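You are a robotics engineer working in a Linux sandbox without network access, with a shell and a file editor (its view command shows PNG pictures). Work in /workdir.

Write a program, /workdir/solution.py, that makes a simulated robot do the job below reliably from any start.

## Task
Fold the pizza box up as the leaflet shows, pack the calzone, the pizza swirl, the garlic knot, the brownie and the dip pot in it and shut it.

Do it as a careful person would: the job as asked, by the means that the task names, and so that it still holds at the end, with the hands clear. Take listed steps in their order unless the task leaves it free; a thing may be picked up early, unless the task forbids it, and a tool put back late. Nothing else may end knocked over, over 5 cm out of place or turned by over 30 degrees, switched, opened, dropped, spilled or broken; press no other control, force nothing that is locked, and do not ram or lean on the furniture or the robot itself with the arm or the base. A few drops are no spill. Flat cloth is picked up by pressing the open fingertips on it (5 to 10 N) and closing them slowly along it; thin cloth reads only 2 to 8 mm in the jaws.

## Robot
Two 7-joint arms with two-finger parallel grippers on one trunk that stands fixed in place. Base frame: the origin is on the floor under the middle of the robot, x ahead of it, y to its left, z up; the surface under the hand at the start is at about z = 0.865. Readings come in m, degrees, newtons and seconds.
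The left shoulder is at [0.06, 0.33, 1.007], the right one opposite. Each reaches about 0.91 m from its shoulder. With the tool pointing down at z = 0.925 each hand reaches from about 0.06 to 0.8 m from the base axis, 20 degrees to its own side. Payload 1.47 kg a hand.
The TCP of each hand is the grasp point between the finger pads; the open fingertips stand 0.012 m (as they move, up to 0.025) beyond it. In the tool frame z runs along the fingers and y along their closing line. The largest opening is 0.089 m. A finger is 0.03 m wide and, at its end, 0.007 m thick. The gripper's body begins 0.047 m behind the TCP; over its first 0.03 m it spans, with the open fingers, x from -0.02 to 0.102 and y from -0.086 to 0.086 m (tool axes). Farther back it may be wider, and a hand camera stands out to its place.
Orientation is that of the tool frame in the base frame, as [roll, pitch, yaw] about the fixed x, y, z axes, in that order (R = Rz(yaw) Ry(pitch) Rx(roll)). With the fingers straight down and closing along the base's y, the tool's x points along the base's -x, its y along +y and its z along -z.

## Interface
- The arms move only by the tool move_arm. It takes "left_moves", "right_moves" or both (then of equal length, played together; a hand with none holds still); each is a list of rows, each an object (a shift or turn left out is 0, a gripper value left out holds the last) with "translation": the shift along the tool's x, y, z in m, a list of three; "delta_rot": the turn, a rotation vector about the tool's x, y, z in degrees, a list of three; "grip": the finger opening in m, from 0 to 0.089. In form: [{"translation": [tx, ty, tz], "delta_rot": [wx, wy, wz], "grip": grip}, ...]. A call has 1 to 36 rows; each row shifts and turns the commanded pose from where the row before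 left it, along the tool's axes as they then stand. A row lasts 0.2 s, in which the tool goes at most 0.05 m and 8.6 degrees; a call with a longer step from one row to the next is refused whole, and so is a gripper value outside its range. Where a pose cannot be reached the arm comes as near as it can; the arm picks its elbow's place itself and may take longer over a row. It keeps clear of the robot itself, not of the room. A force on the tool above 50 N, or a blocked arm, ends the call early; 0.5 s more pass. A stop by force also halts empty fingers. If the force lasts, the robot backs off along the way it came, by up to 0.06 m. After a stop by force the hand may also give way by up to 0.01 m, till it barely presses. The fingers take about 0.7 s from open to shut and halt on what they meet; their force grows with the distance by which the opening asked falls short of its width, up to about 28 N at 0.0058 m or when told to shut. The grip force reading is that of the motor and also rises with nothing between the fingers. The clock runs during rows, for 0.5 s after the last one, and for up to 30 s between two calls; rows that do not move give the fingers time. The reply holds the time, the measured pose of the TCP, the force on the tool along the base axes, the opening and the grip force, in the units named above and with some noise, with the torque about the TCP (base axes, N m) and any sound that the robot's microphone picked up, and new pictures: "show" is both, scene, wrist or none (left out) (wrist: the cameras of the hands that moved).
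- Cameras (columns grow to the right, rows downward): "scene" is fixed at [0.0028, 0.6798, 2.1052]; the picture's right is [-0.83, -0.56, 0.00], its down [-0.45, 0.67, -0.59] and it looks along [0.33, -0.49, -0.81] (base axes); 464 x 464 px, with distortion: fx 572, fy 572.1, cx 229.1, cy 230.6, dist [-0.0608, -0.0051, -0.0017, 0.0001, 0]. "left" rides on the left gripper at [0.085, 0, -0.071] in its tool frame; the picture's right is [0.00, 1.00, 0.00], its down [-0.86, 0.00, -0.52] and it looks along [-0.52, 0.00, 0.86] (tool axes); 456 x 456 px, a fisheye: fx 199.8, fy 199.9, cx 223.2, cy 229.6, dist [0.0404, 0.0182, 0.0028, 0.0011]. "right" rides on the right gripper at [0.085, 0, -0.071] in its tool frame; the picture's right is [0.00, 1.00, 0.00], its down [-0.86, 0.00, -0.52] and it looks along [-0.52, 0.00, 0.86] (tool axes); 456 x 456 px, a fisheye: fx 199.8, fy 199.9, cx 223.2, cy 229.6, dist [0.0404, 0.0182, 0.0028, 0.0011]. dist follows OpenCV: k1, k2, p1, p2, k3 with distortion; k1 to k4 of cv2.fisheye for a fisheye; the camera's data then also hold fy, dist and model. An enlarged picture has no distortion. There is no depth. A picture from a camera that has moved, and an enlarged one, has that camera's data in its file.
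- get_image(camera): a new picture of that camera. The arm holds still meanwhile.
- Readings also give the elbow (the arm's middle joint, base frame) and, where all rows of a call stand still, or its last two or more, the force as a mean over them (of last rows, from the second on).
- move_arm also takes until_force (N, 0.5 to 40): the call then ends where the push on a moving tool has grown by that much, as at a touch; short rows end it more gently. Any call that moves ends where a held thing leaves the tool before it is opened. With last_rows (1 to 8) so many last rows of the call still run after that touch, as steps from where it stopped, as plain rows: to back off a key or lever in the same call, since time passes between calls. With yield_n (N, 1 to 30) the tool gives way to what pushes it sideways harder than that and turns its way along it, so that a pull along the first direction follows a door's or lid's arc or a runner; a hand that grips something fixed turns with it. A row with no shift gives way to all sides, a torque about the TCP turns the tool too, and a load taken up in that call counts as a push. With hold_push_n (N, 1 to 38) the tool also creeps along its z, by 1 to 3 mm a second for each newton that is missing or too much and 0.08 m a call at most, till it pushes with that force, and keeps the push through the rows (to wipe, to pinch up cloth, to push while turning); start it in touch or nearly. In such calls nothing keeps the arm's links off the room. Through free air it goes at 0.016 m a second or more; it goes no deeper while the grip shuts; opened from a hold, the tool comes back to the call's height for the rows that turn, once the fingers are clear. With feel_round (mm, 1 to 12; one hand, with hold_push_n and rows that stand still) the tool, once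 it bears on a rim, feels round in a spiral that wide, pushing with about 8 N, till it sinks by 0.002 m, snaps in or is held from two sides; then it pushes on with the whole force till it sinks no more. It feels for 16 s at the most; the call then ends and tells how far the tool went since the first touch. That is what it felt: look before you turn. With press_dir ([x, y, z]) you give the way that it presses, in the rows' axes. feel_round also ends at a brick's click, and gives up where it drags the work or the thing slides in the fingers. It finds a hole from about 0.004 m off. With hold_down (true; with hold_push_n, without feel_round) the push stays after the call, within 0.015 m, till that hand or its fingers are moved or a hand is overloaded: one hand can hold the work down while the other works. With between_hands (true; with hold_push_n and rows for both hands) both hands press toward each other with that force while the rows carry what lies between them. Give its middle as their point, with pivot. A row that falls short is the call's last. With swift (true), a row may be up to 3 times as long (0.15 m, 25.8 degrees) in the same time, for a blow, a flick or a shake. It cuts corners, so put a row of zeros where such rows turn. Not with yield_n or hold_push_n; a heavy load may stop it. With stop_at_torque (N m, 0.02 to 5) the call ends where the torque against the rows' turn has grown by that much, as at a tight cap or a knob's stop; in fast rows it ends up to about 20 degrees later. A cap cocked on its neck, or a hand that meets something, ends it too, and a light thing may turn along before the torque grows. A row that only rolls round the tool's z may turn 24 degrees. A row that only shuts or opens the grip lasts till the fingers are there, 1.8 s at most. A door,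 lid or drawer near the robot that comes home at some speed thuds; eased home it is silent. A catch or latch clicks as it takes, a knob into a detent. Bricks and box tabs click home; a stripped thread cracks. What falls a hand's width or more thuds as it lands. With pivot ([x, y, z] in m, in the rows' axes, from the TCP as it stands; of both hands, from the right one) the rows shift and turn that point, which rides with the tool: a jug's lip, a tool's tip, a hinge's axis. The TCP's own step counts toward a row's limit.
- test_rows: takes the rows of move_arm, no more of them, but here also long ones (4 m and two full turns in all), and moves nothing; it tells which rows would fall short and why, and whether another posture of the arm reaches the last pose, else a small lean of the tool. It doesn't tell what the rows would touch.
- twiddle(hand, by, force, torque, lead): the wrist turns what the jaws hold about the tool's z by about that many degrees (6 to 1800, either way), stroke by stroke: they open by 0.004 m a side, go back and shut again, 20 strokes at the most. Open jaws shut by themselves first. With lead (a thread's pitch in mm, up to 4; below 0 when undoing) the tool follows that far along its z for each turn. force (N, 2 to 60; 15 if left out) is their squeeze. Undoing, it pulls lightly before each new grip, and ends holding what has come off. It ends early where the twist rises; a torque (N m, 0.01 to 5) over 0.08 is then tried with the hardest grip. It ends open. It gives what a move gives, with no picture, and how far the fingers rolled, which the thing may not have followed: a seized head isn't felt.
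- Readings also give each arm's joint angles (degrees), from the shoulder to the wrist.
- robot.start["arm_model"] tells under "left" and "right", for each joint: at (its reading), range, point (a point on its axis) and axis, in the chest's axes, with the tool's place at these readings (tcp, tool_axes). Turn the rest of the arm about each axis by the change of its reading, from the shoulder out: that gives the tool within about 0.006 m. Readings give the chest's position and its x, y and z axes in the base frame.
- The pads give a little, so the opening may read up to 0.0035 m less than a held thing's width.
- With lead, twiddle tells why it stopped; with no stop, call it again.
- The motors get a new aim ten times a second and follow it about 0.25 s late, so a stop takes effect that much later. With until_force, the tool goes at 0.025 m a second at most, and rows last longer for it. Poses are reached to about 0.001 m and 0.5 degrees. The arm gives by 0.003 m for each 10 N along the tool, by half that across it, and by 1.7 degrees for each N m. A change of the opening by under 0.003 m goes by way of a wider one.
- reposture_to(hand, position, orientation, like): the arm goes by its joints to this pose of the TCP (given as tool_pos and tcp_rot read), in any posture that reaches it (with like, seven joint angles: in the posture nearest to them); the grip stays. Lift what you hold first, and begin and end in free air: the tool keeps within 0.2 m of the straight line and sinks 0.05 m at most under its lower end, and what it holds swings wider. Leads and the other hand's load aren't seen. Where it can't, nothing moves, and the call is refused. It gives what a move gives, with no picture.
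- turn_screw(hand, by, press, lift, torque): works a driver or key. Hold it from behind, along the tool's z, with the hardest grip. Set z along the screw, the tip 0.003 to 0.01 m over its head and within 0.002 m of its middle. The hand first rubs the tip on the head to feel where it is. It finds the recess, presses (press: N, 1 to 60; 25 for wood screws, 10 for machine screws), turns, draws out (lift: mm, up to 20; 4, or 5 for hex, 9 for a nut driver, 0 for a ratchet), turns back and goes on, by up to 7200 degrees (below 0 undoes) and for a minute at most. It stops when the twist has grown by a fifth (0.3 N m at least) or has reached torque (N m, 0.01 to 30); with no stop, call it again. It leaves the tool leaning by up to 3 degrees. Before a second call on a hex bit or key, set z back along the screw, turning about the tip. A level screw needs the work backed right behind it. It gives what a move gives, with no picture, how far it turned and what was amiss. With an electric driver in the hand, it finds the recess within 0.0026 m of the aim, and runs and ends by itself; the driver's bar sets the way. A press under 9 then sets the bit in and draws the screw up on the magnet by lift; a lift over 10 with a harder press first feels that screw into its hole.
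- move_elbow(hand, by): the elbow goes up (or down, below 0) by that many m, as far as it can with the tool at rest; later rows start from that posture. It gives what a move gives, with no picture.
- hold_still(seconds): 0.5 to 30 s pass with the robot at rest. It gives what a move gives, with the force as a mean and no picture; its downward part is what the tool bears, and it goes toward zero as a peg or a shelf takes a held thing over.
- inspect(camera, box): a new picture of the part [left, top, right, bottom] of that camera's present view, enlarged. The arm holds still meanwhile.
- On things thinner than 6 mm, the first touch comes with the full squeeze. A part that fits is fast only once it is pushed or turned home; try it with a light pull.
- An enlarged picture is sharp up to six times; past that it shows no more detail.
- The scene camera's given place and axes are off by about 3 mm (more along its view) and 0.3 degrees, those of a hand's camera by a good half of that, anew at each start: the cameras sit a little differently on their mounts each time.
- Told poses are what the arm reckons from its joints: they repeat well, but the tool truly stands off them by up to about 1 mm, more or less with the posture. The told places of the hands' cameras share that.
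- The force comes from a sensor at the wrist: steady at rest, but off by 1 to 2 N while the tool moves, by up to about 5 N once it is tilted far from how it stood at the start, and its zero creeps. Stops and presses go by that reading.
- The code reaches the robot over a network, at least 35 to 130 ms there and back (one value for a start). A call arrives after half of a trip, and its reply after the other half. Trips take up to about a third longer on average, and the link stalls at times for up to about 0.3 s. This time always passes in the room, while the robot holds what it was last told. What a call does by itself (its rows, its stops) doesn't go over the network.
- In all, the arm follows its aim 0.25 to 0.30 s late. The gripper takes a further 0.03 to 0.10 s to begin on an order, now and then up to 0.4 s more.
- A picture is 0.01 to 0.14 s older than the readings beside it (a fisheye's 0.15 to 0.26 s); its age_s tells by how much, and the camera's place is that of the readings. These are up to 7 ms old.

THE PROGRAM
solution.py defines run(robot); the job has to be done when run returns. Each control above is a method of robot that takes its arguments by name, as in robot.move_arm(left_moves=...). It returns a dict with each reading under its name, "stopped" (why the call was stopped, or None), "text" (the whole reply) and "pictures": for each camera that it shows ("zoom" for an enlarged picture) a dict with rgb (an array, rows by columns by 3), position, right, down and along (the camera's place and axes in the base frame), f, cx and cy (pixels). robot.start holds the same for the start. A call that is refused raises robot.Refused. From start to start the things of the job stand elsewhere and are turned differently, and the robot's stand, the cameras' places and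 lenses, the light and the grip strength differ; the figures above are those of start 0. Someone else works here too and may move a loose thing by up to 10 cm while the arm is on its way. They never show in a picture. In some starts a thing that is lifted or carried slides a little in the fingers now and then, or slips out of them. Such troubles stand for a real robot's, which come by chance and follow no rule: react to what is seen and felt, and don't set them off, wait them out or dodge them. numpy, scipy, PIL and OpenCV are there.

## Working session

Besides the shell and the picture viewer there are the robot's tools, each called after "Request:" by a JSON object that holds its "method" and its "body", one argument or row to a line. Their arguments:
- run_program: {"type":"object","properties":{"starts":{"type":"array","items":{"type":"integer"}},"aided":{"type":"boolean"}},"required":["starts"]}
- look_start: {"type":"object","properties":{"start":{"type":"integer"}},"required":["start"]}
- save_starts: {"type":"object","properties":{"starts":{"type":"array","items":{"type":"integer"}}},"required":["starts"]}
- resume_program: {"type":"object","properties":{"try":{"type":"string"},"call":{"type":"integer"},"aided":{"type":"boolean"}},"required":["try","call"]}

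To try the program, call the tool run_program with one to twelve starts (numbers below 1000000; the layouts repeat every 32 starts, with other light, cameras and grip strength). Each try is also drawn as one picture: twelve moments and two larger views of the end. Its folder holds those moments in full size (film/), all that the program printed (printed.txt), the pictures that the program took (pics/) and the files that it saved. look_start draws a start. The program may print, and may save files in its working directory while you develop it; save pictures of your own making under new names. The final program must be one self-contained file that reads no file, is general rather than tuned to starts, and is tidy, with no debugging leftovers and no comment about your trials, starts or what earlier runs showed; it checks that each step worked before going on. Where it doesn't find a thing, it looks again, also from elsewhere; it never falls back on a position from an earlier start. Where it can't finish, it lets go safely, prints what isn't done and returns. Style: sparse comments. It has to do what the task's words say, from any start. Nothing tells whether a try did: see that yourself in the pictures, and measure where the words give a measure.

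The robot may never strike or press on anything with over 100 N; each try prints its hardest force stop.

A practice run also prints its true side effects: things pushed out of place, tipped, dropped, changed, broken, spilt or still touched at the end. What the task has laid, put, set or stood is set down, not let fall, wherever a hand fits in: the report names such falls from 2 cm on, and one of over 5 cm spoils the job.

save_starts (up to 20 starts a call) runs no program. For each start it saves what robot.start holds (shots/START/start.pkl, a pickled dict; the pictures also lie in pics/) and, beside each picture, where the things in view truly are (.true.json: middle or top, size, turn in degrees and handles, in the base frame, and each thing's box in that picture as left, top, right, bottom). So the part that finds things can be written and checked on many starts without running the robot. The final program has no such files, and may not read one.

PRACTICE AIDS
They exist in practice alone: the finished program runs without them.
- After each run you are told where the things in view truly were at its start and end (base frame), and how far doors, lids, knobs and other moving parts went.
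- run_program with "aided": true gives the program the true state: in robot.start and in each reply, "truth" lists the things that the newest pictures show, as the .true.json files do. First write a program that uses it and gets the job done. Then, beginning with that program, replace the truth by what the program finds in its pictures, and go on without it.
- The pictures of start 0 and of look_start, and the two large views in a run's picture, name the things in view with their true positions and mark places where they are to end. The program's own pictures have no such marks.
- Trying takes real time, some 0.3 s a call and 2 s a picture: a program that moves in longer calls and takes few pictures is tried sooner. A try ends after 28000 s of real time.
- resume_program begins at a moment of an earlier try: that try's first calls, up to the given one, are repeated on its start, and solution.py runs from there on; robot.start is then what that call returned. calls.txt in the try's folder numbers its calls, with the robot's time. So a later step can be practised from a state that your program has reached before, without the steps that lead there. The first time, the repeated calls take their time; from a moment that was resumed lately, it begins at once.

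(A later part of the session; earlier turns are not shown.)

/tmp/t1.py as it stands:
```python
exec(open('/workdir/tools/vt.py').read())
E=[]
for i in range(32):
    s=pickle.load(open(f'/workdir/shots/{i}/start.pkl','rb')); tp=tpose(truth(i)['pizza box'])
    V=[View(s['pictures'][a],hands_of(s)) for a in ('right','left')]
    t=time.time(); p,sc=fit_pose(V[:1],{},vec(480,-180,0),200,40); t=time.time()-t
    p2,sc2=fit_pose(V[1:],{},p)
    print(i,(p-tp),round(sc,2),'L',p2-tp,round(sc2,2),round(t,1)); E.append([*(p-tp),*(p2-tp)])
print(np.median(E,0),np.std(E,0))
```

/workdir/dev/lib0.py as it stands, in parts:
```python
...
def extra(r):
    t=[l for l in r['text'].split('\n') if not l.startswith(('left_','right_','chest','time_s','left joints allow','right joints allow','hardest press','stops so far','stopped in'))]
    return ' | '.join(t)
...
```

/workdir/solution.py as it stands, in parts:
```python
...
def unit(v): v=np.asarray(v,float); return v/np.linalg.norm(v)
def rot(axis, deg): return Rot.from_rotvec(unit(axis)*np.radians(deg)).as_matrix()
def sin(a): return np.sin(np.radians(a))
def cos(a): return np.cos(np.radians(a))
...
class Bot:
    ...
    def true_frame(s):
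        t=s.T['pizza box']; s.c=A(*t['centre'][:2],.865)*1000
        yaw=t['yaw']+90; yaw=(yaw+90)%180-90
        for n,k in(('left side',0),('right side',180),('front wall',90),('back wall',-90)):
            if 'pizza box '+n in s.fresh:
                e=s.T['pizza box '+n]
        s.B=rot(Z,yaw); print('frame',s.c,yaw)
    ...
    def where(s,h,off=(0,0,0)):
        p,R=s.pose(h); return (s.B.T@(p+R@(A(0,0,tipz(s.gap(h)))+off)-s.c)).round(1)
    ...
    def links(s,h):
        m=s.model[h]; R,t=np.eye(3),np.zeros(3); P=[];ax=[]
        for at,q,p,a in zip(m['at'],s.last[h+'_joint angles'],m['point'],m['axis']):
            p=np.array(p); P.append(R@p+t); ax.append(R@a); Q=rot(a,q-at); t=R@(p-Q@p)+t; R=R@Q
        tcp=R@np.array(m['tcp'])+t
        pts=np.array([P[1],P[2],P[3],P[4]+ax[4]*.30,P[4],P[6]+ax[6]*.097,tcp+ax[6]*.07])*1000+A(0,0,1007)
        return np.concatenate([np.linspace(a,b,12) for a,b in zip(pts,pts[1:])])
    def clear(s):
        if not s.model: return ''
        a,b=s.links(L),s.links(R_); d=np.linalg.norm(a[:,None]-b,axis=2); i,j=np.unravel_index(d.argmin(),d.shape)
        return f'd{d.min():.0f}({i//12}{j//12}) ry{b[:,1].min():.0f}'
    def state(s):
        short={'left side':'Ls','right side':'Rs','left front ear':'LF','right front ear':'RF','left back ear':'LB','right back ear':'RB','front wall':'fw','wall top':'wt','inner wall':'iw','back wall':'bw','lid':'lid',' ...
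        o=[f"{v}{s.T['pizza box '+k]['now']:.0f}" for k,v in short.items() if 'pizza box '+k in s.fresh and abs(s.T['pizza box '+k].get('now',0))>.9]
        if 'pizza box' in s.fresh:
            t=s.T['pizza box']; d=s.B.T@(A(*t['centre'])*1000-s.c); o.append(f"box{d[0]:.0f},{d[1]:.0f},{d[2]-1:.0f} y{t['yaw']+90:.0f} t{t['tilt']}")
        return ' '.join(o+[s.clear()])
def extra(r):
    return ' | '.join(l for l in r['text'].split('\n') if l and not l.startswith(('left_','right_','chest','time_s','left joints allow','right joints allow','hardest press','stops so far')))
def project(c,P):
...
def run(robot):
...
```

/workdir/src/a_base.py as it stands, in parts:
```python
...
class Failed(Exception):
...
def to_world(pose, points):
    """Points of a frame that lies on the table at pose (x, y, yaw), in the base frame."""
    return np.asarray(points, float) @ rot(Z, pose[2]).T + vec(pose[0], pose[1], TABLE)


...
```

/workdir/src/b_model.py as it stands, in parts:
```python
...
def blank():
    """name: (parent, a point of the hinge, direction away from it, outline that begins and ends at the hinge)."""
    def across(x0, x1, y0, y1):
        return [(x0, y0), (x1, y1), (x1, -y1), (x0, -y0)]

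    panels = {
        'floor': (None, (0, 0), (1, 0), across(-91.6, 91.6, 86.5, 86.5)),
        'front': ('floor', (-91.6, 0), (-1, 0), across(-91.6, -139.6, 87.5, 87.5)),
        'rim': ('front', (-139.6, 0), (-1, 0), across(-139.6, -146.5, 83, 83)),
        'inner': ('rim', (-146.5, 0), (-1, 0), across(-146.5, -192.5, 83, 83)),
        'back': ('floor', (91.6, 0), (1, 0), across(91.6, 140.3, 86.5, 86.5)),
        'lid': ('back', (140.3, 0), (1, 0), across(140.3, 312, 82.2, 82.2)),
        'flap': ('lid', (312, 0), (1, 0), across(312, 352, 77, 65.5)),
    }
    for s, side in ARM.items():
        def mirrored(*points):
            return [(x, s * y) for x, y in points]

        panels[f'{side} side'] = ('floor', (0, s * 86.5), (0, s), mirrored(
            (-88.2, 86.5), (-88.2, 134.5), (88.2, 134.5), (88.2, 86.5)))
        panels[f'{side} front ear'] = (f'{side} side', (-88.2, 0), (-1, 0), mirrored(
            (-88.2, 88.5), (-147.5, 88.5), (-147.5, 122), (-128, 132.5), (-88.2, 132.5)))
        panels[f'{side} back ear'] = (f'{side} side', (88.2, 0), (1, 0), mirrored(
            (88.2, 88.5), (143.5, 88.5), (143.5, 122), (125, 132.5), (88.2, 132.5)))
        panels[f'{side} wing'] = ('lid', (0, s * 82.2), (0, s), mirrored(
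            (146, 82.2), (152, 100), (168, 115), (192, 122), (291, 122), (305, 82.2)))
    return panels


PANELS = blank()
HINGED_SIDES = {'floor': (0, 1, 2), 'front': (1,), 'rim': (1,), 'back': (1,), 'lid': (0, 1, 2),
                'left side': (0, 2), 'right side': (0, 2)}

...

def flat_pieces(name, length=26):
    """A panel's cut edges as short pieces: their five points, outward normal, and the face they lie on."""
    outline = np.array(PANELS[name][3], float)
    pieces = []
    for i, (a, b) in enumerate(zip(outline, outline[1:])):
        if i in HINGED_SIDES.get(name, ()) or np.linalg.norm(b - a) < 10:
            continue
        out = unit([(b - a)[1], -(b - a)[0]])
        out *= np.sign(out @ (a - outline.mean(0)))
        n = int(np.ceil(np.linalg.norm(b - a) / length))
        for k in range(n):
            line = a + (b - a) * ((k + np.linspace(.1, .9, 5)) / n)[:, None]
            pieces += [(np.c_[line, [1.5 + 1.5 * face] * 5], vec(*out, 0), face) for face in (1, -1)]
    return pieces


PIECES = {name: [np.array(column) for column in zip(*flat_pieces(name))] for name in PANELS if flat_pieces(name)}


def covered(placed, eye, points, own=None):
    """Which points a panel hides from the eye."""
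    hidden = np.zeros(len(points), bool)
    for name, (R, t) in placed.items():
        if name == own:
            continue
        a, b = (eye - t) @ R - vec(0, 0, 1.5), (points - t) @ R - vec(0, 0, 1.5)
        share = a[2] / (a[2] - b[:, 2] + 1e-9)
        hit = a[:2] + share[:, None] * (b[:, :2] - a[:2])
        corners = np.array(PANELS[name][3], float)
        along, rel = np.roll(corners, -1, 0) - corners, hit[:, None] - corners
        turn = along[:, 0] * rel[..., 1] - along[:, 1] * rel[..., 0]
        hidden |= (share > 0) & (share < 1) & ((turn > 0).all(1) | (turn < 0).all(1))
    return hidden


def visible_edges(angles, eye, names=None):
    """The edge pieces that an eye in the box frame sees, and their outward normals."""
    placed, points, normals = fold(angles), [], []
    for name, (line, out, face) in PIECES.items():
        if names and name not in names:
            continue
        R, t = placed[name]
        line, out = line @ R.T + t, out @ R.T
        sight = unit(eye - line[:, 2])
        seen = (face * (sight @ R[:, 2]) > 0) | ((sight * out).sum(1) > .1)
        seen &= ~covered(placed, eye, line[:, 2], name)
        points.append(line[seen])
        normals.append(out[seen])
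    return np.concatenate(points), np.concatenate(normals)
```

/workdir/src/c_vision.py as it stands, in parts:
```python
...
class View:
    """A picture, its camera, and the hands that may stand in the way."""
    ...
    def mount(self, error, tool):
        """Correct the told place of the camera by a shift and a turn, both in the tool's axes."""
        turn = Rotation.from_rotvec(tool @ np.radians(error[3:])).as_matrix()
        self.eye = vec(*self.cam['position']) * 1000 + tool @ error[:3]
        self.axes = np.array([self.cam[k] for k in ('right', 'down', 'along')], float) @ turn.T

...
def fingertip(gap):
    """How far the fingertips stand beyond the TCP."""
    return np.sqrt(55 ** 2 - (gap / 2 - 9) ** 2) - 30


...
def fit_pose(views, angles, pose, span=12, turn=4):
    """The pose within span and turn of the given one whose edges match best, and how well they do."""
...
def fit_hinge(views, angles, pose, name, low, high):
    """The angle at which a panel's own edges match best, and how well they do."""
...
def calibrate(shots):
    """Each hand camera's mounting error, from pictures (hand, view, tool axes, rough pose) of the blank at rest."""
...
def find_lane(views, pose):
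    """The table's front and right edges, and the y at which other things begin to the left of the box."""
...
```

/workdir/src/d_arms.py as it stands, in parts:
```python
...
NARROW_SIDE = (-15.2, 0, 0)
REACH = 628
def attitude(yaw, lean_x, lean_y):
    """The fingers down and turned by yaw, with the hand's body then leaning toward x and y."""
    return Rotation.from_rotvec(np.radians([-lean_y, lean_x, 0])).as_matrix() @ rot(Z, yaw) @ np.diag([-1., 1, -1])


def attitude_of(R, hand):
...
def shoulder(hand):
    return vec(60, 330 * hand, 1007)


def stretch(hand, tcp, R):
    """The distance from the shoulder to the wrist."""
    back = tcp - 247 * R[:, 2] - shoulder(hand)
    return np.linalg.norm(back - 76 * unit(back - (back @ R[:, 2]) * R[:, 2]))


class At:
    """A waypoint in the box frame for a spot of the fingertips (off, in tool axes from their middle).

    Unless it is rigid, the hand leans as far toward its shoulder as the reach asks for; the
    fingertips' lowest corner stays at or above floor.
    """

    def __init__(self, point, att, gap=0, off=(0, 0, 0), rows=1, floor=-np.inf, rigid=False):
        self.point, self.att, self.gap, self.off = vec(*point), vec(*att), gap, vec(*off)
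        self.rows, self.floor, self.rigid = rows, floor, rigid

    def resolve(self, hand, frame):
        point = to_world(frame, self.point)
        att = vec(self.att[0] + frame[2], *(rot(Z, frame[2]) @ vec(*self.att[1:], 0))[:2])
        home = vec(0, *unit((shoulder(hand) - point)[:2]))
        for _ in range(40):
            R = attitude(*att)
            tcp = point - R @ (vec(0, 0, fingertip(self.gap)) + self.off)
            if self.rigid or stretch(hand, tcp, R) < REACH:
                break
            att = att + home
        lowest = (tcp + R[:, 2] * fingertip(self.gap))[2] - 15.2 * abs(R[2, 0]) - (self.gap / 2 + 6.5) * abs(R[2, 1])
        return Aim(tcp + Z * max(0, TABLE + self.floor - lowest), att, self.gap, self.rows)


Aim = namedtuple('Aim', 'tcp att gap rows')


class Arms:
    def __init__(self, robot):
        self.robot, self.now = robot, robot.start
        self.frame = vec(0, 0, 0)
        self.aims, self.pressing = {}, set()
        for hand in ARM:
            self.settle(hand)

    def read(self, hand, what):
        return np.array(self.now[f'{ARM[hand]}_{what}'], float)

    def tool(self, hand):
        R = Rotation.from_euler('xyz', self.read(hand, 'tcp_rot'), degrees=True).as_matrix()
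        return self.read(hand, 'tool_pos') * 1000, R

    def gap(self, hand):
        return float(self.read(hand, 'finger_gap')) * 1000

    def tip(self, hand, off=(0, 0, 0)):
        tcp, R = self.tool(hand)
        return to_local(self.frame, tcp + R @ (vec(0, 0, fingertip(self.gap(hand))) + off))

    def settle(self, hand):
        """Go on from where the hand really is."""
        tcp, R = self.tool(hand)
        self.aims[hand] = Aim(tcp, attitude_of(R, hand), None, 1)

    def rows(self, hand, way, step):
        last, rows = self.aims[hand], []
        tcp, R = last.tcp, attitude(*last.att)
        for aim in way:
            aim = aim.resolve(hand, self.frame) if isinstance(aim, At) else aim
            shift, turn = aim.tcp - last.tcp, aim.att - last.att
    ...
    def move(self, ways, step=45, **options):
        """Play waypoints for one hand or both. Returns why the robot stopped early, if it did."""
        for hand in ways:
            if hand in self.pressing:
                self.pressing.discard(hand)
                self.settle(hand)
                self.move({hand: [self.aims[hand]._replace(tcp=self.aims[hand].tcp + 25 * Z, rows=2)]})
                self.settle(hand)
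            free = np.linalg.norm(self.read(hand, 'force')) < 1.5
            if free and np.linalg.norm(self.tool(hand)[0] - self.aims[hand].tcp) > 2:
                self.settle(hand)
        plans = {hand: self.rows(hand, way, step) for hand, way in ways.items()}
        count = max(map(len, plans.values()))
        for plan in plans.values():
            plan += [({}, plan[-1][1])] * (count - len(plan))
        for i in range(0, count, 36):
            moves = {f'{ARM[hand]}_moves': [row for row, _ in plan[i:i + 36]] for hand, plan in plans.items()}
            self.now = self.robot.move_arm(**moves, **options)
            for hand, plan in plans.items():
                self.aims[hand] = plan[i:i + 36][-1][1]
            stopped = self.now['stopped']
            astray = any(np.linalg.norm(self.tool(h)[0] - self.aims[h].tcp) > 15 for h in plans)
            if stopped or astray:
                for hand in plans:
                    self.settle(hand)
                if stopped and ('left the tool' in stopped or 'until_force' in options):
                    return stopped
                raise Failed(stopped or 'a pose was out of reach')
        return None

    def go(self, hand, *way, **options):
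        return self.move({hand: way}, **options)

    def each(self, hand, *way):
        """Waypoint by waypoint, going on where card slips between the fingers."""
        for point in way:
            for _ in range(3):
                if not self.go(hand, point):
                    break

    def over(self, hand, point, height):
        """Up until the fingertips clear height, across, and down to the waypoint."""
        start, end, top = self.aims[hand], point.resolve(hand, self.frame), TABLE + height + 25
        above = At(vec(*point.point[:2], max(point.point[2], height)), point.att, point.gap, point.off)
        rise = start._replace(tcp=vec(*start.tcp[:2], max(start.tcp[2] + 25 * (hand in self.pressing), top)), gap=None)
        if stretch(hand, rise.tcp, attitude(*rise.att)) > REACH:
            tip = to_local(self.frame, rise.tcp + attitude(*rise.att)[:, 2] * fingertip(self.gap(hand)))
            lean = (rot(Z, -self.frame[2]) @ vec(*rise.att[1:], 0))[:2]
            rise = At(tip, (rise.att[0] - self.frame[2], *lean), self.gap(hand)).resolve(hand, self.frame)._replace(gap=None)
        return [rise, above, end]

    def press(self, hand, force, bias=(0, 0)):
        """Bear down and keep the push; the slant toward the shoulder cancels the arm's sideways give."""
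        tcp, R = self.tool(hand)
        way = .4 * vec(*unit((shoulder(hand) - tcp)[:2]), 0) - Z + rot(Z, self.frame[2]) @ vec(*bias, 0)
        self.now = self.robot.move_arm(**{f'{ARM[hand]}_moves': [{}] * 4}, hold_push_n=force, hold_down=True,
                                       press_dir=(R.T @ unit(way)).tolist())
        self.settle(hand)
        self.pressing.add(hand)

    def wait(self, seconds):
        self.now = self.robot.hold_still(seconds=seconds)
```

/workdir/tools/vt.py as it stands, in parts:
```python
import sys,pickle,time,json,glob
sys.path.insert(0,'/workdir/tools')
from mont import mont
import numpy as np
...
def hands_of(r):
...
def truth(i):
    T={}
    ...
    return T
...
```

```bash
cd /workdir; python3 - <<'E'
s=open('src/b_model.py').read()
s=s.replace("across(-146.5, -192.5, 83, 83)","across(-146.5, -192, 83, 81)").replace("(146, 82.2), (152, 100), (168, 115), (192, 122), (291, 122), (305, 82.2)","(147, 82.2), (155, 99), (170, 113), (192, 122), (290, 122), (306, 82.2)")
a=s.index('def flat_pieces'); b=s.index('def covered')
s=s[:a]+'''def flat_pieces(name, length=26):
    """A panel's edges as short pieces: five points, the outward normal, and the face (0: the hinge's outside)."""
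    outline = np.array(PANELS[name][3], float)
    pieces = []
    for i, (a, b) in enumerate(zip(outline, np.roll(outline, -1, 0))):
        if i in HINGED_SIDES.get(name, ()) or np.linalg.norm(b - a) < 10:
            continue
        out = unit([(b - a)[1], -(b - a)[0]])
        out *= np.sign(out @ (a - outline.mean(0)))
        n = int(np.ceil(np.linalg.norm(b - a) / length))
        for k in range(n):
            line = a + (b - a) * ((k + np.linspace(.1, .9, 5)) / n)[:, None]
            if i == len(outline) - 1:
                pieces.append((np.c_[line + out, [0] * 5], vec(*out, 0), 0))
            else:
                pieces += [(np.c_[line, [1.5 + 1.5 * face] * 5], vec(*out, 0), face) for face in (1, -1)]
    return [np.array(column) for column in zip(*pieces)]


PIECES = {name: flat_pieces(name) for name in PANELS if name != 'floor'}


'''+s[b:]
s=s.replace('''        seen = (face * (sight @ R[:, 2]) > 0) | ((sight * out).sum(1) > .1)
''','''        facing = sight @ R[:, 2]
        seen = np.where(face == 0, (facing < 0) & (angles.get(name, 0) > 45),
                        (face * facing > 0) | ((sight * out).sum(1) > .1))
''').replace("'floor': (0, 1, 2), ","")
open('src/b_model.py','w').write(s)

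s=open('src/d_arms.py').read()
a=s.index('class At:'); b=s.index('class Arms:')
s=s[:a]+'''Aim = namedtuple('Aim', 'tcp att gap rows')


def within_reach(hand, point, att, spot):
    """The attitude, leaning toward the shoulder as far as it takes to bring a spot of the tool to the point."""
    home = vec(0, *unit((shoulder(hand) - point)[:2]))
    for lean in range(40):
        R = attitude(*(att + lean * home))
        if stretch(hand, point - R @ spot, R) < REACH:
            break
    return att + lean * home


class At:
    """A waypoint in the box frame for a spot of the fingertips (off, in tool axes from their middle).

    The fingertips' lowest corner stays at or above floor. A rigid waypoint keeps its attitude
    even at the end of the arm's reach.
    """

    def __init__(self, point, att, gap=0, off=(0, 0, 0), rows=1, floor=-np.inf, rigid=False):
        self.point, self.att, self.gap, self.off = vec(*point), vec(*att), gap, vec(*off)
        self.rows, self.floor, self.rigid = rows, floor, rigid

    def resolve(self, hand, frame):
        point, spot = to_world(frame, self.point), fingertip(self.gap) * Z + self.off
        att = vec(self.att[0] + frame[2], *(rot(Z, frame[2]) @ vec(*self.att[1:], 0))[:2])
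        if not self.rigid:
            att = within_reach(hand, point, att, spot)
        R = attitude(*att)
        lowest = (point - R @ self.off)[2] - 15.2 * abs(R[2, 0]) - (self.gap / 2 + 6.5) * abs(R[2, 1])
        return Aim(point - R @ spot + Z * max(0, TABLE + self.floor - lowest), att, self.gap, self.rows)


'''+s[b:]
a=s.index('    def over('); b=s.index('    def press(')
s=s[:a]+'''    def rise(self, hand, height):
        """The aim straight above the hand at which its fingertips are at least that high."""
        aim, spot = self.aims[hand], fingertip(self.gap(hand)) * Z
        tip = aim.tcp + attitude(*aim.att) @ spot
        tip[2] = max(tip[2] + 25 * (hand in self.pressing), TABLE + height)
        att = within_reach(hand, tip, aim.att, spot)
        return Aim(tip - attitude(*att) @ spot, att, None, 1)

    def over(self, hand, point, height):
        """Up to height, across, and down to the waypoint."""
        above = At((*point.point[:2], max(point.point[2], height)), point.att, point.gap, point.off)
        return [self.rise(hand, height), above, point]

'''+s[b:]
open('src/d_arms.py','w').write(s)
E
cat > src/e_job.py <<'E'

# ---------------------------------------------------------------- the job

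def sided(hand, lean_x=0, lean_out=0):
    """Jaws closing along X, the camera on the hand's own side."""
    return 270 * hand, lean_x, lean_out * hand


def lid_point(angle, along, above, y):
    """A point of the lid while it stands in line with the back wall."""
    return 91.6 + along * cos(angle) - above * sin(angle), y, 1.5 + along * sin(angle) + above * cos(angle)


class Job:
    def __init__(self, robot):
        self.robot, self.arms = robot, Arms(robot)
        self.angles, self.views = {}, []
        self.white, self.mounts = {}, {hand: np.zeros(6) for hand in ARM}

    # Looking

    def view(self, hand, picture=None):
        arms = self.arms
        picture = picture or self.robot.get_image(camera=ARM[hand])['pictures'][ARM[hand]]
        view = View(picture, [(*arms.tool(h), arms.gap(h)) for h in ARM], self.white.get(hand))
        view.mount(self.mounts[hand], arms.tool(hand)[1])
        self.white[hand] = view.white
        return view

    def stand_back(self, x=20, height=165):
        arms = self.arms
        arms.move({hand: arms.over(hand, At((x, 115 * hand, height), sided(hand, 0, 4)), height) for hand in ARM})

    def look(self, *hinges, x=20, height=165):
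        """Find the box anew with both hand cameras, and the angles of the hinges (name, least, most)."""
        arms = self.arms
        for more, span in ((0, 14), (0, 130), (60, 200)):
            if span != 130:
                self.stand_back(x, height + more)
                self.views = [self.view(hand) for hand in ARM]
            pose, match = fit_pose(self.views, self.angles, arms.frame, span, span / 4)
            for name, low, high in hinges:
                self.angles[name] = fit_hinge(self.views, self.angles, pose, name, low, high)[0]
            pose, match = fit_pose(self.views, self.angles, pose, 3, 1)
            if match > .42:
                arms.frame = pose
                return match
        raise Failed('the box is not to be seen')

    def survey(self):
        arms = self.arms
        self.views = [self.view(hand, self.robot.start['pictures'][ARM[hand]]) for hand in ARM]
        arms.frame = fit_pose(self.views[1:], {}, vec(480, -180, 0), 200, 45)[0]
        shots = []
        for _ in range(4):
            earlier = [(hand, view, arms.tool(hand)[1], fit_pose([view], {}, arms.frame)[0])
                       for hand, view in zip(ARM, self.views)]
            before = arms.frame
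            self.look()
            shots = earlier + [(hand, view, arms.tool(hand)[1], fit_pose([view], {}, arms.frame)[0])
                               for hand, view in zip(ARM, self.views)]
            if np.abs(arms.frame - before).max() < 9:
                break
            arms.move({hand: [At((0, 125 * hand, 180), (180 * hand, 0, 4 * hand))] for hand in ARM})
            self.views = [self.view(hand) for hand in ARM]
        arms.frame, self.mounts = calibrate(shots)
        lane = find_lane([view for _, view, _, _ in shots], arms.frame)
        if lane is None:
            raise Failed("the table's edge is not to be seen")
        self.front_edge, self.right_edge, self.lane_end = lane

    # Folding

    def hold_and_reach(self, worker, start, hold_x, force, bias=0):
        """The other hand pins the card down at hold_x while the worker goes to its start."""
        arms, holder = self.arms, -worker
        pin = [At((hold_x, 28 * holder, z), sided(holder, 0, 18), floor=6, rows=rows) for z, rows in ((24, 1), (0, 3))]
        arms.move({holder: arms.over(holder, pin[0], 100) + pin[1:], worker: arms.over(worker, start, 100)})
        arms.press(holder, force, (0, bias * worker))

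    def crease(self, hand, x, hinge, width, top, dip, hold_x):
        """Catch a flat panel by its edge, turn it over past upright, and let it spring back."""
        arms = self.arms

        def at(out, z, rows=1):
            return At((x, hand * (hinge + out), z), sided(hand, -6), 0, NARROW_SIDE, rows)

        def face(angle):
            r = width - 7
            return r * cos(angle) + 1.5 * sin(angle), 1.5 + r * sin(angle) - 1.5 * cos(angle)

        self.hold_and_reach(hand, at(width + 7, 20), hold_x, 28, .15)
        arms.go(hand, at(width + 7, 6, 3))
        touched = arms.go(hand, at(width + 7, -4), until_force=3, step=2)
        z, r = arms.tip(hand, NARROW_SIDE)[2] if touched else 0, width - 9.5
        arms.go(hand, at(r, z, 8), *[at(r * cos(a), z + r * sin(a), 2) for a in range(6, 61, 6)])
        z = arms.tip(hand, NARROW_SIDE)[2] - 2.5
        out, down = face(top)
        arms.go(hand, at(15, z, 3), at(6, z + 1, 2), *[at(*face(a), 2) for a in [*range(100, top, 10), top]],
                at(out + .2 * dip, down - dip, 4))
        arms.wait(8)
        arms.go(hand, *[at(*face(a), 2) for a in range(top, 60, -10)], at(24, 70))

    def raise_side(self, hand):
        name, ears = f'{ARM[hand]} side', [f'{ARM[hand]} {end} ear' for end in ('front', 'back')]
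        self.crease(hand, -10, 86.5, 48, 150, 17, -10)
        self.angles.update({name: 92, **{ear: -37 for ear in ears}})
        self.look((name, 0, 120), *[(ear, -60, 20) for ear in ears])
        return self.angles[name] > 80

    def slide(self, target):
        """Carry the box over the table by its right side wall."""
        arms, start = self.arms, self.arms.frame.copy()

        def at(z, gap, rows=3):
            return At((0, -86.5, z), (-180, -8, 0), gap, rows=rows, rigid=True)

        arms.move({RIGHT: arms.over(RIGHT, at(70, 36), 120), LEFT: [At((-30, 230, 200), sided(LEFT, 0, 10))]})
        arms.go(RIGHT, at(26, 36), at(26, 0, 4))
        if arms.gap(RIGHT) > 1.2:
            way = []
            for share in np.linspace(0, 1, 13):
                arms.frame = start + (target - start) * (share ** 1.5, share ** .7, share ** .7)
                way.append(at(27, 0, 2).resolve(RIGHT, arms.frame))
            arms.go(RIGHT, *way, at(26, 0, 2))
        arms.go(RIGHT, at(26, 36, 4), at(80, 36))
        self.look()
        return np.abs(arms.frame - target).max() < 8

    def fold_ear(self, hand, end, hold):
        arms, name = self.arms, f"{ARM[hand]} {'back' if end > 0 else 'front'} ear"

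        def at(out, inward, lean=20, z=15, rows=2):
            return At((end * (88.2 + out), hand * (86.5 - inward), z), sided(hand, -6, lean), rows=rows, floor=6)

        if hold:
            self.hold_and_reach(hand, at(48, -64), 0, 15)
        else:
            arms.go(hand, *arms.over(hand, at(48, -64), 70))
        arms.go(hand, at(48, -40), at(51, -20), at(51, 0), at(45, 16), at(34, 27), at(18, 35), at(0, 42, 5),
                at(-18, 44, 5, 11), at(-27, 31, 5, 11, 3))
        arms.wait(4 if end > 0 else 1.5)
        arms.go(hand, at(-20, 45, 5), at(25, 45, 5, rows=3), at(25, 45, 5, 70))
        self.angles[name] = 88
        return name

    def fold_ears(self, hand):
        ears = [self.fold_ear(hand, 1, True), self.fold_ear(hand, -1, False)]
        self.look((f'{ARM[hand]} side', 70, 110), *[(ear, -50, 130) for ear in ears])
        return all(self.angles[ear] > 70 for ear in ears)

    def square_sides(self):
        arms = self.arms

        def at(hand, y, z, rows=1):
            return At((-40, hand * y, z), sided(hand, -6), 0, NARROW_SIDE, rows)

        arms.move({hand: arms.over(hand, at(hand, 108, 36), 80) for hand in ARM})
        arms.move({hand: [at(hand, 86.5, 36, 8), at(hand, 86.5, 36), at(hand, 104, 36, 6), at(hand, 104, 80)] for hand in ARM})
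        sides = [f'{side} side' for side in ARM.values()]
        self.look(*[(side, 70, 110) for side in sides], *[(f'{side} front ear', 60, 120) for side in ARM.values()])
        return all(self.angles[side] > 86 for side in sides)

    def roll_front(self):
        arms, hand = self.arms, RIGHT

        def back(x, z, rows):
            return At((x, 0, z), sided(hand, -10), 0, (0, 13.3 * hand, -20), rows)

        def tip(x, z, rows=2):
            return At((x, 0, z), sided(hand, 0, 8), 0, (0, 6.5 * hand, 0), rows)

        def jaw(x, z, gap, lean=0):
            return At((x, 0, z), sided(hand, lean, 5), gap, (0, hand * gap / 2, 0), 3)

        self.hold_and_reach(hand, back(-208, 30, 1), 60, 22)
        arms.go(hand, back(-202, 1.5, 3), back(-187, 1.5, 6),
                *[back(-91.6 - 95.5 * cos(a), 1.5 + 95.5 * sin(a), 2) for a in (4, 8, 12, 16, 22, 28, 34, 40, 46, 54, 62, 70)])
        arms.go(hand, tip(-110, 80), tip(-94, 84, 3),
                *[tip(-88 + 37 * sin(a) - 3 * cos(a), 51 + 36 * cos(a)) for a in range(15, 91, 15)])
        arms.each(hand, jaw(-54, 51, 0, 8), jaw(-54, 51, 20, 8), jaw(-54, 51, 46, 8), jaw(-54, 43, 46, 8),
                  jaw(-54, 33, 44, 6), jaw(-57, 23, 40, 3), jaw(-63, 16, 33), jaw(-66, 12, 29), jaw(-70, 12, 24),
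                  jaw(-74, 13, 20), jaw(-79, 14, 15), jaw(-84, 15, 10), jaw(-88, 15, 0))
        arms.go(hand, At((-88, 0, 15), sided(hand, 0, 5), 30, rows=6), At((-88, 0, 70), sided(hand, 0, 5), 30, rows=3),
                At((-86, 0, 70), sided(hand), rows=4), At((-86, 0, 58), sided(hand), rows=3))
        arms.go(hand, At((-86, 0, 40), sided(hand)), until_force=15)
        arms.go(hand, At((-86, 0, 70), sided(hand), rows=3))
        self.angles.update(front=89, rim=84, inner=95)
        self.look(('front', 0, 100), ('rim', 0, 100), ('inner', 0, 100))
        return self.angles['front'] > 84

    def fold_wing(self, hand):
        name = f'{ARM[hand]} wing'
        self.crease(hand, 215, 82.2, 40, 155, 0, 200)
        self.angles[name] = 88
        self.look((name, 0, 120), x=110)
        return self.angles[name] > 80

    def raise_lid(self):
        """The right hand lifts the lid by its wing; the left one then turns the flap in."""
        arms = self.arms

        def wing(angle, gap=0, above=20, rows=2):
            return At(lid_point(angle, 130, above, -82.2), (-180, 6 - angle, 0), gap, rows=rows, rigid=True)

        def flap(angle, y=52, gap=0, rows=2):
            point = lid_point(88, 220.4, 0, y) + 30 * vec(cos(88 + angle), 0, sin(88 + angle))
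            return At(point, (272 - angle, 0, 85), gap, rows=rows, rigid=True)

        self.hold_and_reach(RIGHT, wing(0, 30, 60), 10, 20)
        arms.go(RIGHT, wing(0, 30, rows=3), wing(0, rows=4))
        arms.go(RIGHT, *[wing(a) for a in (5, *range(10, 81, 10), 88)])
        arms.go(LEFT, *arms.over(LEFT, flap(0, 130, 50), 200))
        arms.go(LEFT, flap(0, 52, 50, 4), flap(0, rows=5))
        arms.go(LEFT, *[flap(a) for a in (*range(10, 71, 10), 76, 82, 88)])
        arms.wait(6)
        arms.go(LEFT, *[flap(a) for a in (80, 70, 60, 52)], flap(52, 52, 30, 3), flap(52, 130, 30, 3))
        arms.go(RIGHT, *[wing(a) for a in (80, 70, 60, 50, 42)], wing(42, 30, rows=4), wing(42, 30, 70, 3))
        self.angles.update(back=30, lid=0, flap=50)
        self.look(('back', 0, 70), ('lid', -20, 30), ('flap', 0, 100), height=200)
        return self.angles['flap'] > 35

    def folding_place(self):
        """Square to the table, the front panels out over its edge, the left side clear of other things."""
        x = np.clip(420, self.front_edge + 40, self.front_edge + 160)
        return vec(x, min(max(-165, self.right_edge + 170), self.lane_end - 180), 0)

    def steps(self):
        return [
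            ('raise the right side', lambda: self.raise_side(RIGHT)),
            ('slide the box to the edge', lambda: self.slide(self.folding_place())),
            ('raise the left side', lambda: self.raise_side(LEFT)),
            ('turn the left ears in', lambda: self.fold_ears(LEFT)),
            ('turn the right ears in', lambda: self.fold_ears(RIGHT)),
            ('square the sides', self.square_sides),
            ('roll the front wall over', self.roll_front),
            ('crease the right wing', lambda: self.fold_wing(RIGHT)),
            ('crease the left wing', lambda: self.fold_wing(LEFT)),
            ('raise the lid and turn its flap in', self.raise_lid),
        ]

E
cat > dev/hook.py <<'E'

# ---- dev only
import pickle
np.set_printoptions(precision=1, suppress=True, linewidth=200)
SHORT={'left side':'Ls','right side':'Rs','left front ear':'LF','right front ear':'RF','left back ear':'LB','right back ear':'RB','front':'fw','rim':'wt','inner':'iw','back':'bw','lid':'lid','left wing':'Lw','right wing':'Rw','flap':'fl'}
LONG={'front':'front wall','rim':'wall top','inner':'inner wall','back':'back wall','left wing':'left lid wing','right wing':'right lid wing','flap':'lid flap'}
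MODEL={'left': {'at': [64.8, -42.75, -35.4, 123.09, -23.25, 93.62, -144.33], 'point': [[0.06, 0.33, 0.0], [0.06, 0.33, 0.0], [-0.0247, 0.51, 0.2152], [0.0162, 0.4945, 0.2442], [0.308, 0.3224, 0.3368], [0.308, 0.3224, 0.3368], [0.3697, 0.2781, 0.2397]], 'axis': [[0.0, 0.0, -1.0], [0.9048, 0.4258, 0.0], [0.289, -0.6142, -0.7343], [0.5564, 0.732, -0.3932], [-0.8105, 0.5824, -0.0627], [0.5835, 0.8121, 0.0008], [-0.0001, -0.0009, 1.0]], 'tcp': [0.3697, 0.2783, 0.0899]}, 'right': {'at': [36.71, -7.2, 3.68, 98.06, 0.45, 89.27, -139.69], 'point': [[0.06, -0.33, 0.0], [0.06, -0.33, 0.0], [0.0306, -0.352, 0.2907], [0.0702, -0.3182, 0.2973], [0.3317, -0.0952, 0.3695], [0.3317, -0.0952, 0.3695], [0.3894, -0.0461, 0.2723]], 'axis': [[0.0, 0.0, 1.0], [-0.5978, 0.8016, 0.0], [-0.1005, -0.0749, 0.9921], [-0.6476, 0.7619, -0.008], [0.762, 0.6474, -0.0152], [-0.6475, 0.762, -0.0002], [-0.0017, -0.0018, -1.0]], 'tcp': [0.3892, -0.0464, 0.1225]}}
def I(v): return '('+','.join(str(int(round(x))) for x in v)+')'
def links(r,h):
    m=MODEL[h]; R,t=np.eye(3),np.zeros(3); P=[];ax=[]
    for at,q,p,a in zip(m['at'],r[h+'_joint angles'],m['point'],m['axis']):
        p=np.array(p); P.append(R@p+t); ax.append(R@a); Q=rot(a,q-at); t=R@(p-Q@p)+t; R=R@Q
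    tcp=R@np.array(m['tcp'])+t
    pts=np.array([P[1],P[2],P[3],P[4]+ax[4]*.30,P[4],P[6]+ax[6]*.097,tcp+ax[6]*.07])*1000+vec(0,0,1007)
    return np.concatenate([np.linspace(a,b,12) for a,b in zip(pts,pts[1:])])
def extra(r):
    return ' | '.join(l for l in r['text'].split('\n') if l and not l.startswith(('left_','right_','chest','time_s','left joints allow','right joints allow','hardest press','stops so far')))
class Spy:
    "wraps the robot: logs each call with the truth"
    def __init__(s,robot):
        s.r=robot; s.start=robot.start; s.Refused=robot.Refused; s.T={}; s.fresh=set(); s.n=0; s.job=None; s.note(robot.start); s.dump=[]
    def note(s,r):
        if r.get('truth'): s.T.update({t['name']:t for t in r['truth']}); s.fresh={t['name'] for t in r['truth']}
    def angles(s,fresh=False):
        k={n:'pizza box '+LONG.get(n,n) for n in SHORT}
        return {n:s.T[v].get('now',0) for n,v in k.items() if v in (s.fresh if fresh else s.T)}
    def pose(s):
        if 'pizza box' not in s.T: return None
        t=s.T['pizza box']; return vec(t['centre'][0]*1000,t['centre'][1]*1000,(t['yaw']+180)%180-90)
    def state(s):
        o=[f'{SHORT[n]}{a:.0f}' for n,a in s.angles(True).items() if abs(a)>.9]
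        if 'pizza box' in s.fresh:
            t=s.T['pizza box']; o.append('box'+I(s.pose()-s.job.arms.frame)+(f"t{t['tilt']}" if t['tilt'] else ''))
        return ' '.join(o)
    def __getattr__(s,name):
        def call(**kw):
            r=getattr(s.r,name)(**kw); s.n+=1; s.note(r)
            if name in('move_arm','move_elbow','reposture_to','hold_still'):
                a=s.job.arms; a.now=r; o=''
                for h in ARM:
                    if ARM[h]+'_moves' in kw or name!='move_arm':
                        F=a.read(h,'force')@rot(Z,a.frame[2]); at=attitude_of(a.tool(h)[1],h)
                        o+=f" {ARM[h][0].upper()}{I(a.tip(h))}a{I(at)}F{I(F)}g{a.gap(h):.0f}"
                A,B=links(r,'left'),links(r,'right'); d=np.linalg.norm(A[:,None]-B,axis=2); i,j=np.unravel_index(d.argmin(),d.shape)
                w=B[:,1].min()-getattr(s.job,'right_edge',-999)+170
                odd=extra(r).replace('; the commanded pose is now the measured one','')
                if 'as much as was asked' in odd: odd='touch '+odd.split('stopped in')[0]
                print(f"#{s.n} t{r['time_s']:.0f}{o} {s.state()}"+(f' d{d.min():.0f}({i//12}{j//12})' if d.min()<150 else '')+(f' wall{w:.0f}' if w<110 else '')+(' !! '+odd[:250] if odd else ''))
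            return r
        return call
_look=Job.look
def look(self,*a,**k):
    spy=self.robot; before=(self.arms.frame.copy(),dict(self.angles))
    try: m=_look(self,*a,**k)
    finally:
        pickle.dump(dict(pics=[v.cam for v in self.views],hands=[v.hands for v in self.views],white=self.white,mounts=self.mounts,before=before,hinges=a,frame=self.arms.frame,angles=self.angles,tpose=spy.pose(),tangles=spy.angles(),T=spy.T),open(f'look{spy.n:03d}.pkl','wb'))
    T=spy.angles(); tp=spy.pose()
    print(f'LOOK {spy.n} {self.arms.frame} m{m:.2f} err',None if tp is None else self.arms.frame-tp,' '.join(f"{SHORT[n]}{self.angles[n]:.0f}/{T.get(n,np.nan):.0f}" for n,*_ in a))
    return m
Job.look=look
def save(job): print('STATE',job.robot.n,repr({k:(v.round(2).tolist() if isinstance(v,np.ndarray) else {a:np.round(b,3).tolist() for a,b in v.items()} if isinstance(v,dict) else float(v)) for k,v in dict(frame=job.arms.frame,angles=job.angles,white=job.white,mounts=job.mounts,front_edge=job.front_edge,right_edge=job.right_edge,lane_end=job.lane_end).items()}))
def devrun(robot,first=0,last=99,state=None,tries=2):
    spy=Spy(robot); job=spy.job=Job(spy)
    if state:
        job.arms.frame=vec(*state.pop('frame')); job.angles=state.pop('angles')
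        for k,v in state.items(): setattr(job,k,{a:np.array(b) for a,b in v.items()} if isinstance(v,dict) else v)
    else:
        job.survey(); print('survey',job.arms.frame,spy.pose(),{k:v.round(2).tolist() for k,v in job.mounts.items()},job.front_edge,job.right_edge,job.lane_end)
    for i,(name,step) in enumerate(job.steps()):
        if not first<=i<=last: continue
        save(job)
        for t in range(tries):
            print('==',i,name)
            if step(): break
            print('   CHECK FAILED')
        else: return job
    save(job)
    return job
E
cat > mk <<'E'
#!/bin/bash
# ./mk 'devrun(robot,...)'  -> dev solution ; ./mk final -> final solution
cd /workdir
if [ "$1" = final ]; then cat src/[a-z]_*.py > solution.py; else
cat src/[a-y]_*.py dev/hook.py > solution.py
if [ -f "$1" ]; then cat "$1" >> solution.py; else printf 'def run(robot):\n    %s\n' "$1" >> solution.py; fi; fi
python3 -m py_compile solution.py
E
cat > log <<'E'
#!/bin/bash
# ./log run [grep pattern] [width]
d=$(ls -d /workdir/runs/${1}* | head -1); echo $d; grep -v '^STATE' $d/printed.txt | grep -E "${2:-.}" | cut -c1-${3:-230}
E
chmod +x log; python3 /tmp/t1.py | tail -1; ./mk 'devrun(robot)'
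```

```text
[-0.5  -0.75 -0.    0.31 -1.19 -0.06] [1.62 1.72 0.25 2.12 2.11 0.38]
```

Request:
{"method": "run_program", "body": {
  "starts": [3],
  "aided": true
}}

```text
start 3: the program crashed; ended at 34 s after 10 calls; force stops 0; side effects: pizza is still touched; pizza right side is still touched; picture: runs/038_start3/film.png
truly, at the start (base frame, m): pizza box middle [0.465, -0.267, 0.866], turned -82.0 degrees; calzone middle [0.435, 0.161, 0.888], turned -6.0 degrees; pizza box inside top [0.466, -0.267, 0.868], turned -82.0 degrees; pizza swirl middle [0.45, 0.003, 0.886], turned -96.0 degrees; garlic knot middle [0.37, 0.019, 0.888], turned -96.0 degrees; brownie middle [0.383, 0.096, 0.887], turned -96.0 degrees; dip pot middle [0.464, 0.082, 0.888], turned -96.0 degrees; serving board middle [0.422, 0.089, 0.871], turned -100.0 degrees; pizza box left front ear middle [0.333, -0.175, 0.866], turned to -0.0 degrees (shut 90.0, open 0.0); pizza box left side middle [0.449, -0.158, 0.866], turned to 0.0 degrees (shut 90.0, open 0.0); pizza box front wall middle [0.35, -0.284, 0.866], turned to -0.0 degrees (shut 90.0, open 0.0); pizza box wall top middle [0.323, -0.288, 0.866], turned to -0.0 degrees (shut 90.0, open 0.0); pizza box inner wall middle [0.296, -0.291, 0.866], turned to -0.0 degrees (shut 90.0, open 0.0); pizza box left back ear middle [0.563, -0.141, 0.866], turned to 0.0 degrees (shut 90.0, open 0.0); pizza box right front ear middle [0.364, -0.393, 0.866], turned to -0.0 degrees (shut 90.0, open 0.0); slice of bread middle [0.645, 0.14, 0.893], turned -80.0 degrees
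truly, at the end (base frame, m): pizza box middle [0.465, -0.266, 0.866], turned -82.0 degrees; calzone middle [0.435, 0.161, 0.888], turned -6.0 degrees; pizza box inside top [0.466, -0.266, 0.868], turned -82.0 degrees; pizza swirl middle [0.45, 0.003, 0.886], turned -96.0 degrees; garlic knot middle [0.37, 0.019, 0.888], turned -96.0 degrees; brownie middle [0.383, 0.096, 0.887], turned -96.0 degrees; dip pot middle [0.464, 0.082, 0.888], turned -96.0 degrees; pizza box right side middle [0.474, -0.332, 0.88], turned to 146.4 degrees (shut 90.0, open 0.0); pizza box left side middle [0.449, -0.157, 0.866], turned to 0.1 degrees (shut 90.0, open 0.0); pizza box right front ear middle [0.362, -0.355, 0.89], turned to -25.7 degrees (shut 90.0, open 0.0); pizza box front wall middle [0.35, -0.283, 0.866], turned to 0.0 degrees (shut 90.0, open 0.0); pizza box right back ear middle [0.587, -0.323, 0.889], turned to -25.7 degrees (shut 90.0, open 0.0); pizza box left front ear middle [0.333, -0.174, 0.867], turned to 0.0 degrees (shut 90.0, open 0.0); pizza box back wall middle [0.579, -0.25, 0.866], turned to 0.1 degrees (shut 90.0, open 0.0); pizza box wall top middle [0.323, -0.287, 0.867], turned to -0.0 degrees (shut 90.0, open 0.0); pizza box left back ear middle [0.563, -0.141, 0.866], turned to 0.1 degrees (shut 90.0, open 0.0)
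truly, parts that move: pizza box left front ear turns from 90 (shut) to 0 (open) degrees: -0 at the start, -0 to -0 on the way, 0 at the end; pizza box left side turns from 90 (shut) to 0 (open) degrees: 0 at the start, 0 to 0.1 on the way, 0.1 at the end; pizza box front wall turns from 90 (shut) to 0 (open) degrees: -0 at the start, -0 to -0 on the way, 0 at the end; pizza box wall top turns from 90 (shut) to 0 (open) degrees: -0 at the start, -0 to -0 on the way, -0 at the end; pizza box inner wall turns from 90 (shut) to 0 (open) degrees: -0 at the start, -0 to -0 on the way, -0 at the end; pizza box left back ear turns from 90 (shut) to 0 (open) degrees: 0 at the start, 0 to 0.1 on the way, 0.1 at the end; pizza box right front ear turns from 90 (shut) to 0 (open) degrees: -0 at the start, -25.7 to -0 on the way, -25.7 at the end; pizza box right side turns from 90 (shut) to 0 (open) degrees: 0 at the start, 0 to 146.4 on the way, 146.4 at the end
(278,-1,4)F(0,0,0)g0 R(20,-116,165)a(-262,1,-4)F(0,0,0)g0 box(1,1,0)
LOOK 4 [ 466.  -266.3    8. ] m0.67 err [1.  0.7 0. ] 
survey [ 463.9 -267.4    8.1] [ 465. -267.    8.] {1: [-0.46, -1.22, 1.87, 0.08, -0.03, 0.02], -1: [-0.12, 1.33, 1.13, 0.02, 0.0, 0.0]} 293.9383284628081 -447.3718662990848 -25.371866299084786
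STATE 4 {'frame': [463.94, -267.37, 8.08], 'angles': {}, 'white': {1: [4.991000175476074, 0.3529999852180481, -0.07000000029802322], -1: [4.98199987411499, 0.40299999713897705, -0.06400000303983688]}, 'mounts': {1: [-0.458, -1.221, 1.873, 0.08, -0.029, 0.023], -1: [-0.123, 1.329, 1.127, 0.019, 0.001, 0.004]}, 'front_edge': 293.9383284628081, 'right_edge': -447.3718662990848, 'lane_end': -25.371866299084786}
== 0 raise the right side
#5 t18 L(-10,29,11)a(278,-3,18)F(1,-1,0)g0 R(-10,-157,20)a(-262,-6,-1)F(0,0,0)g0 box(1,0,0)
#6 t20 L(-10,29,7)a(278,-4,19)F(1,0,19)g0 box(1,0,0)
#7 t21 R(-11,-157,7)a(-262,-6,-1)F(0,0,0)g0 box(1,0,0)
#8 t23 R(-10,-156,0)a(-262,-6,-1)F(0,0,0)g0 box(1,0,0) !! touch 
#9 t29 R(-10,-130,39)a(-263,-6,-1)F(-4,-12,9)g0 Rs54 box(1,1,0)
#10 t34 R(-5,-74,21)a(-262,-7,-2)F(-4,-3,22)g0 Rs146 RF-25 RB-25 box(1,1,0) d135(54)
Traceback (most recent call last):
  File "solution.py", line 844, in run
    devrun(robot)
    ~~~~~~^^^^^^^
  File "solution.py", line 838, in devrun
    if step(): break
       ~~~~^^
  File "solution.py", line 753, in <lambda>
    ('raise the right side', lambda: self.raise_side(RIGHT)),
                                     ~~~~~~~~~~~~~~~^^^^^^^
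  File "solution.py", line 629, in raise_side
    self.crease(hand, -10, 86.5, 48, 150, 17, -10)
    ~~~~~~~~~~~^^^^^^^^^^^^^^^^^^^^^^^^^^^^^^^^^^^
  File "solution.py", line 622, in crease
    arms.go(hand, at(15, z, 3), at(6, z + 1, 2), *[at(*face(a), 2) for a in [*range(100, top, 10), top]],
    ~~~~~~~^^^^^^^^^^^^^^^^^^^^^^^^^^^^^^^^^^^^^^^^^^^^^^^^^^^^^^^^^^^^^^^^^^^^^^^^^^^^^^^^^^^^^^^^^^^^^^
  File "solution.py", line 490, in go
    return self.move({hand: way}, **options)
           ~~~~~~~~~^^^^^^^^^^^^^^^^^^^^^^^^
  File "solution.py", line 486, in move
    raise Failed(stopped or 'a pose was out of reach')
<run_path>.Failed: a pose was out of reach
```

```bash
cd /workdir; python3 - <<'E'
s=open('src/d_arms.py').read()
s=s.replace("""            astray = any(np.linalg.norm(self.tool(h)[0] - self.aims[h].tcp) > 15 for h in plans)
""","""            astray = 'out of reach' in self.now['text'] and any(
                np.linalg.norm(self.tool(hand)[0] - self.aims[hand].tcp) > 12 for hand in plans)
""")
open('src/d_arms.py','w').write(s)
s=open('dev/hook.py').read()
s=s.replace("def devrun(robot,first","def devrun(*a,**k):\n    try: return devrun0(*a,**k)\n    except Exception as e:\n        import traceback; print('EXC',traceback.format_exc()[-900:])\ndef devrun0(robot,first")
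open('dev/hook.py','w').write(s)
E
./mk 'devrun(robot)'
```

```text
(no output)
```

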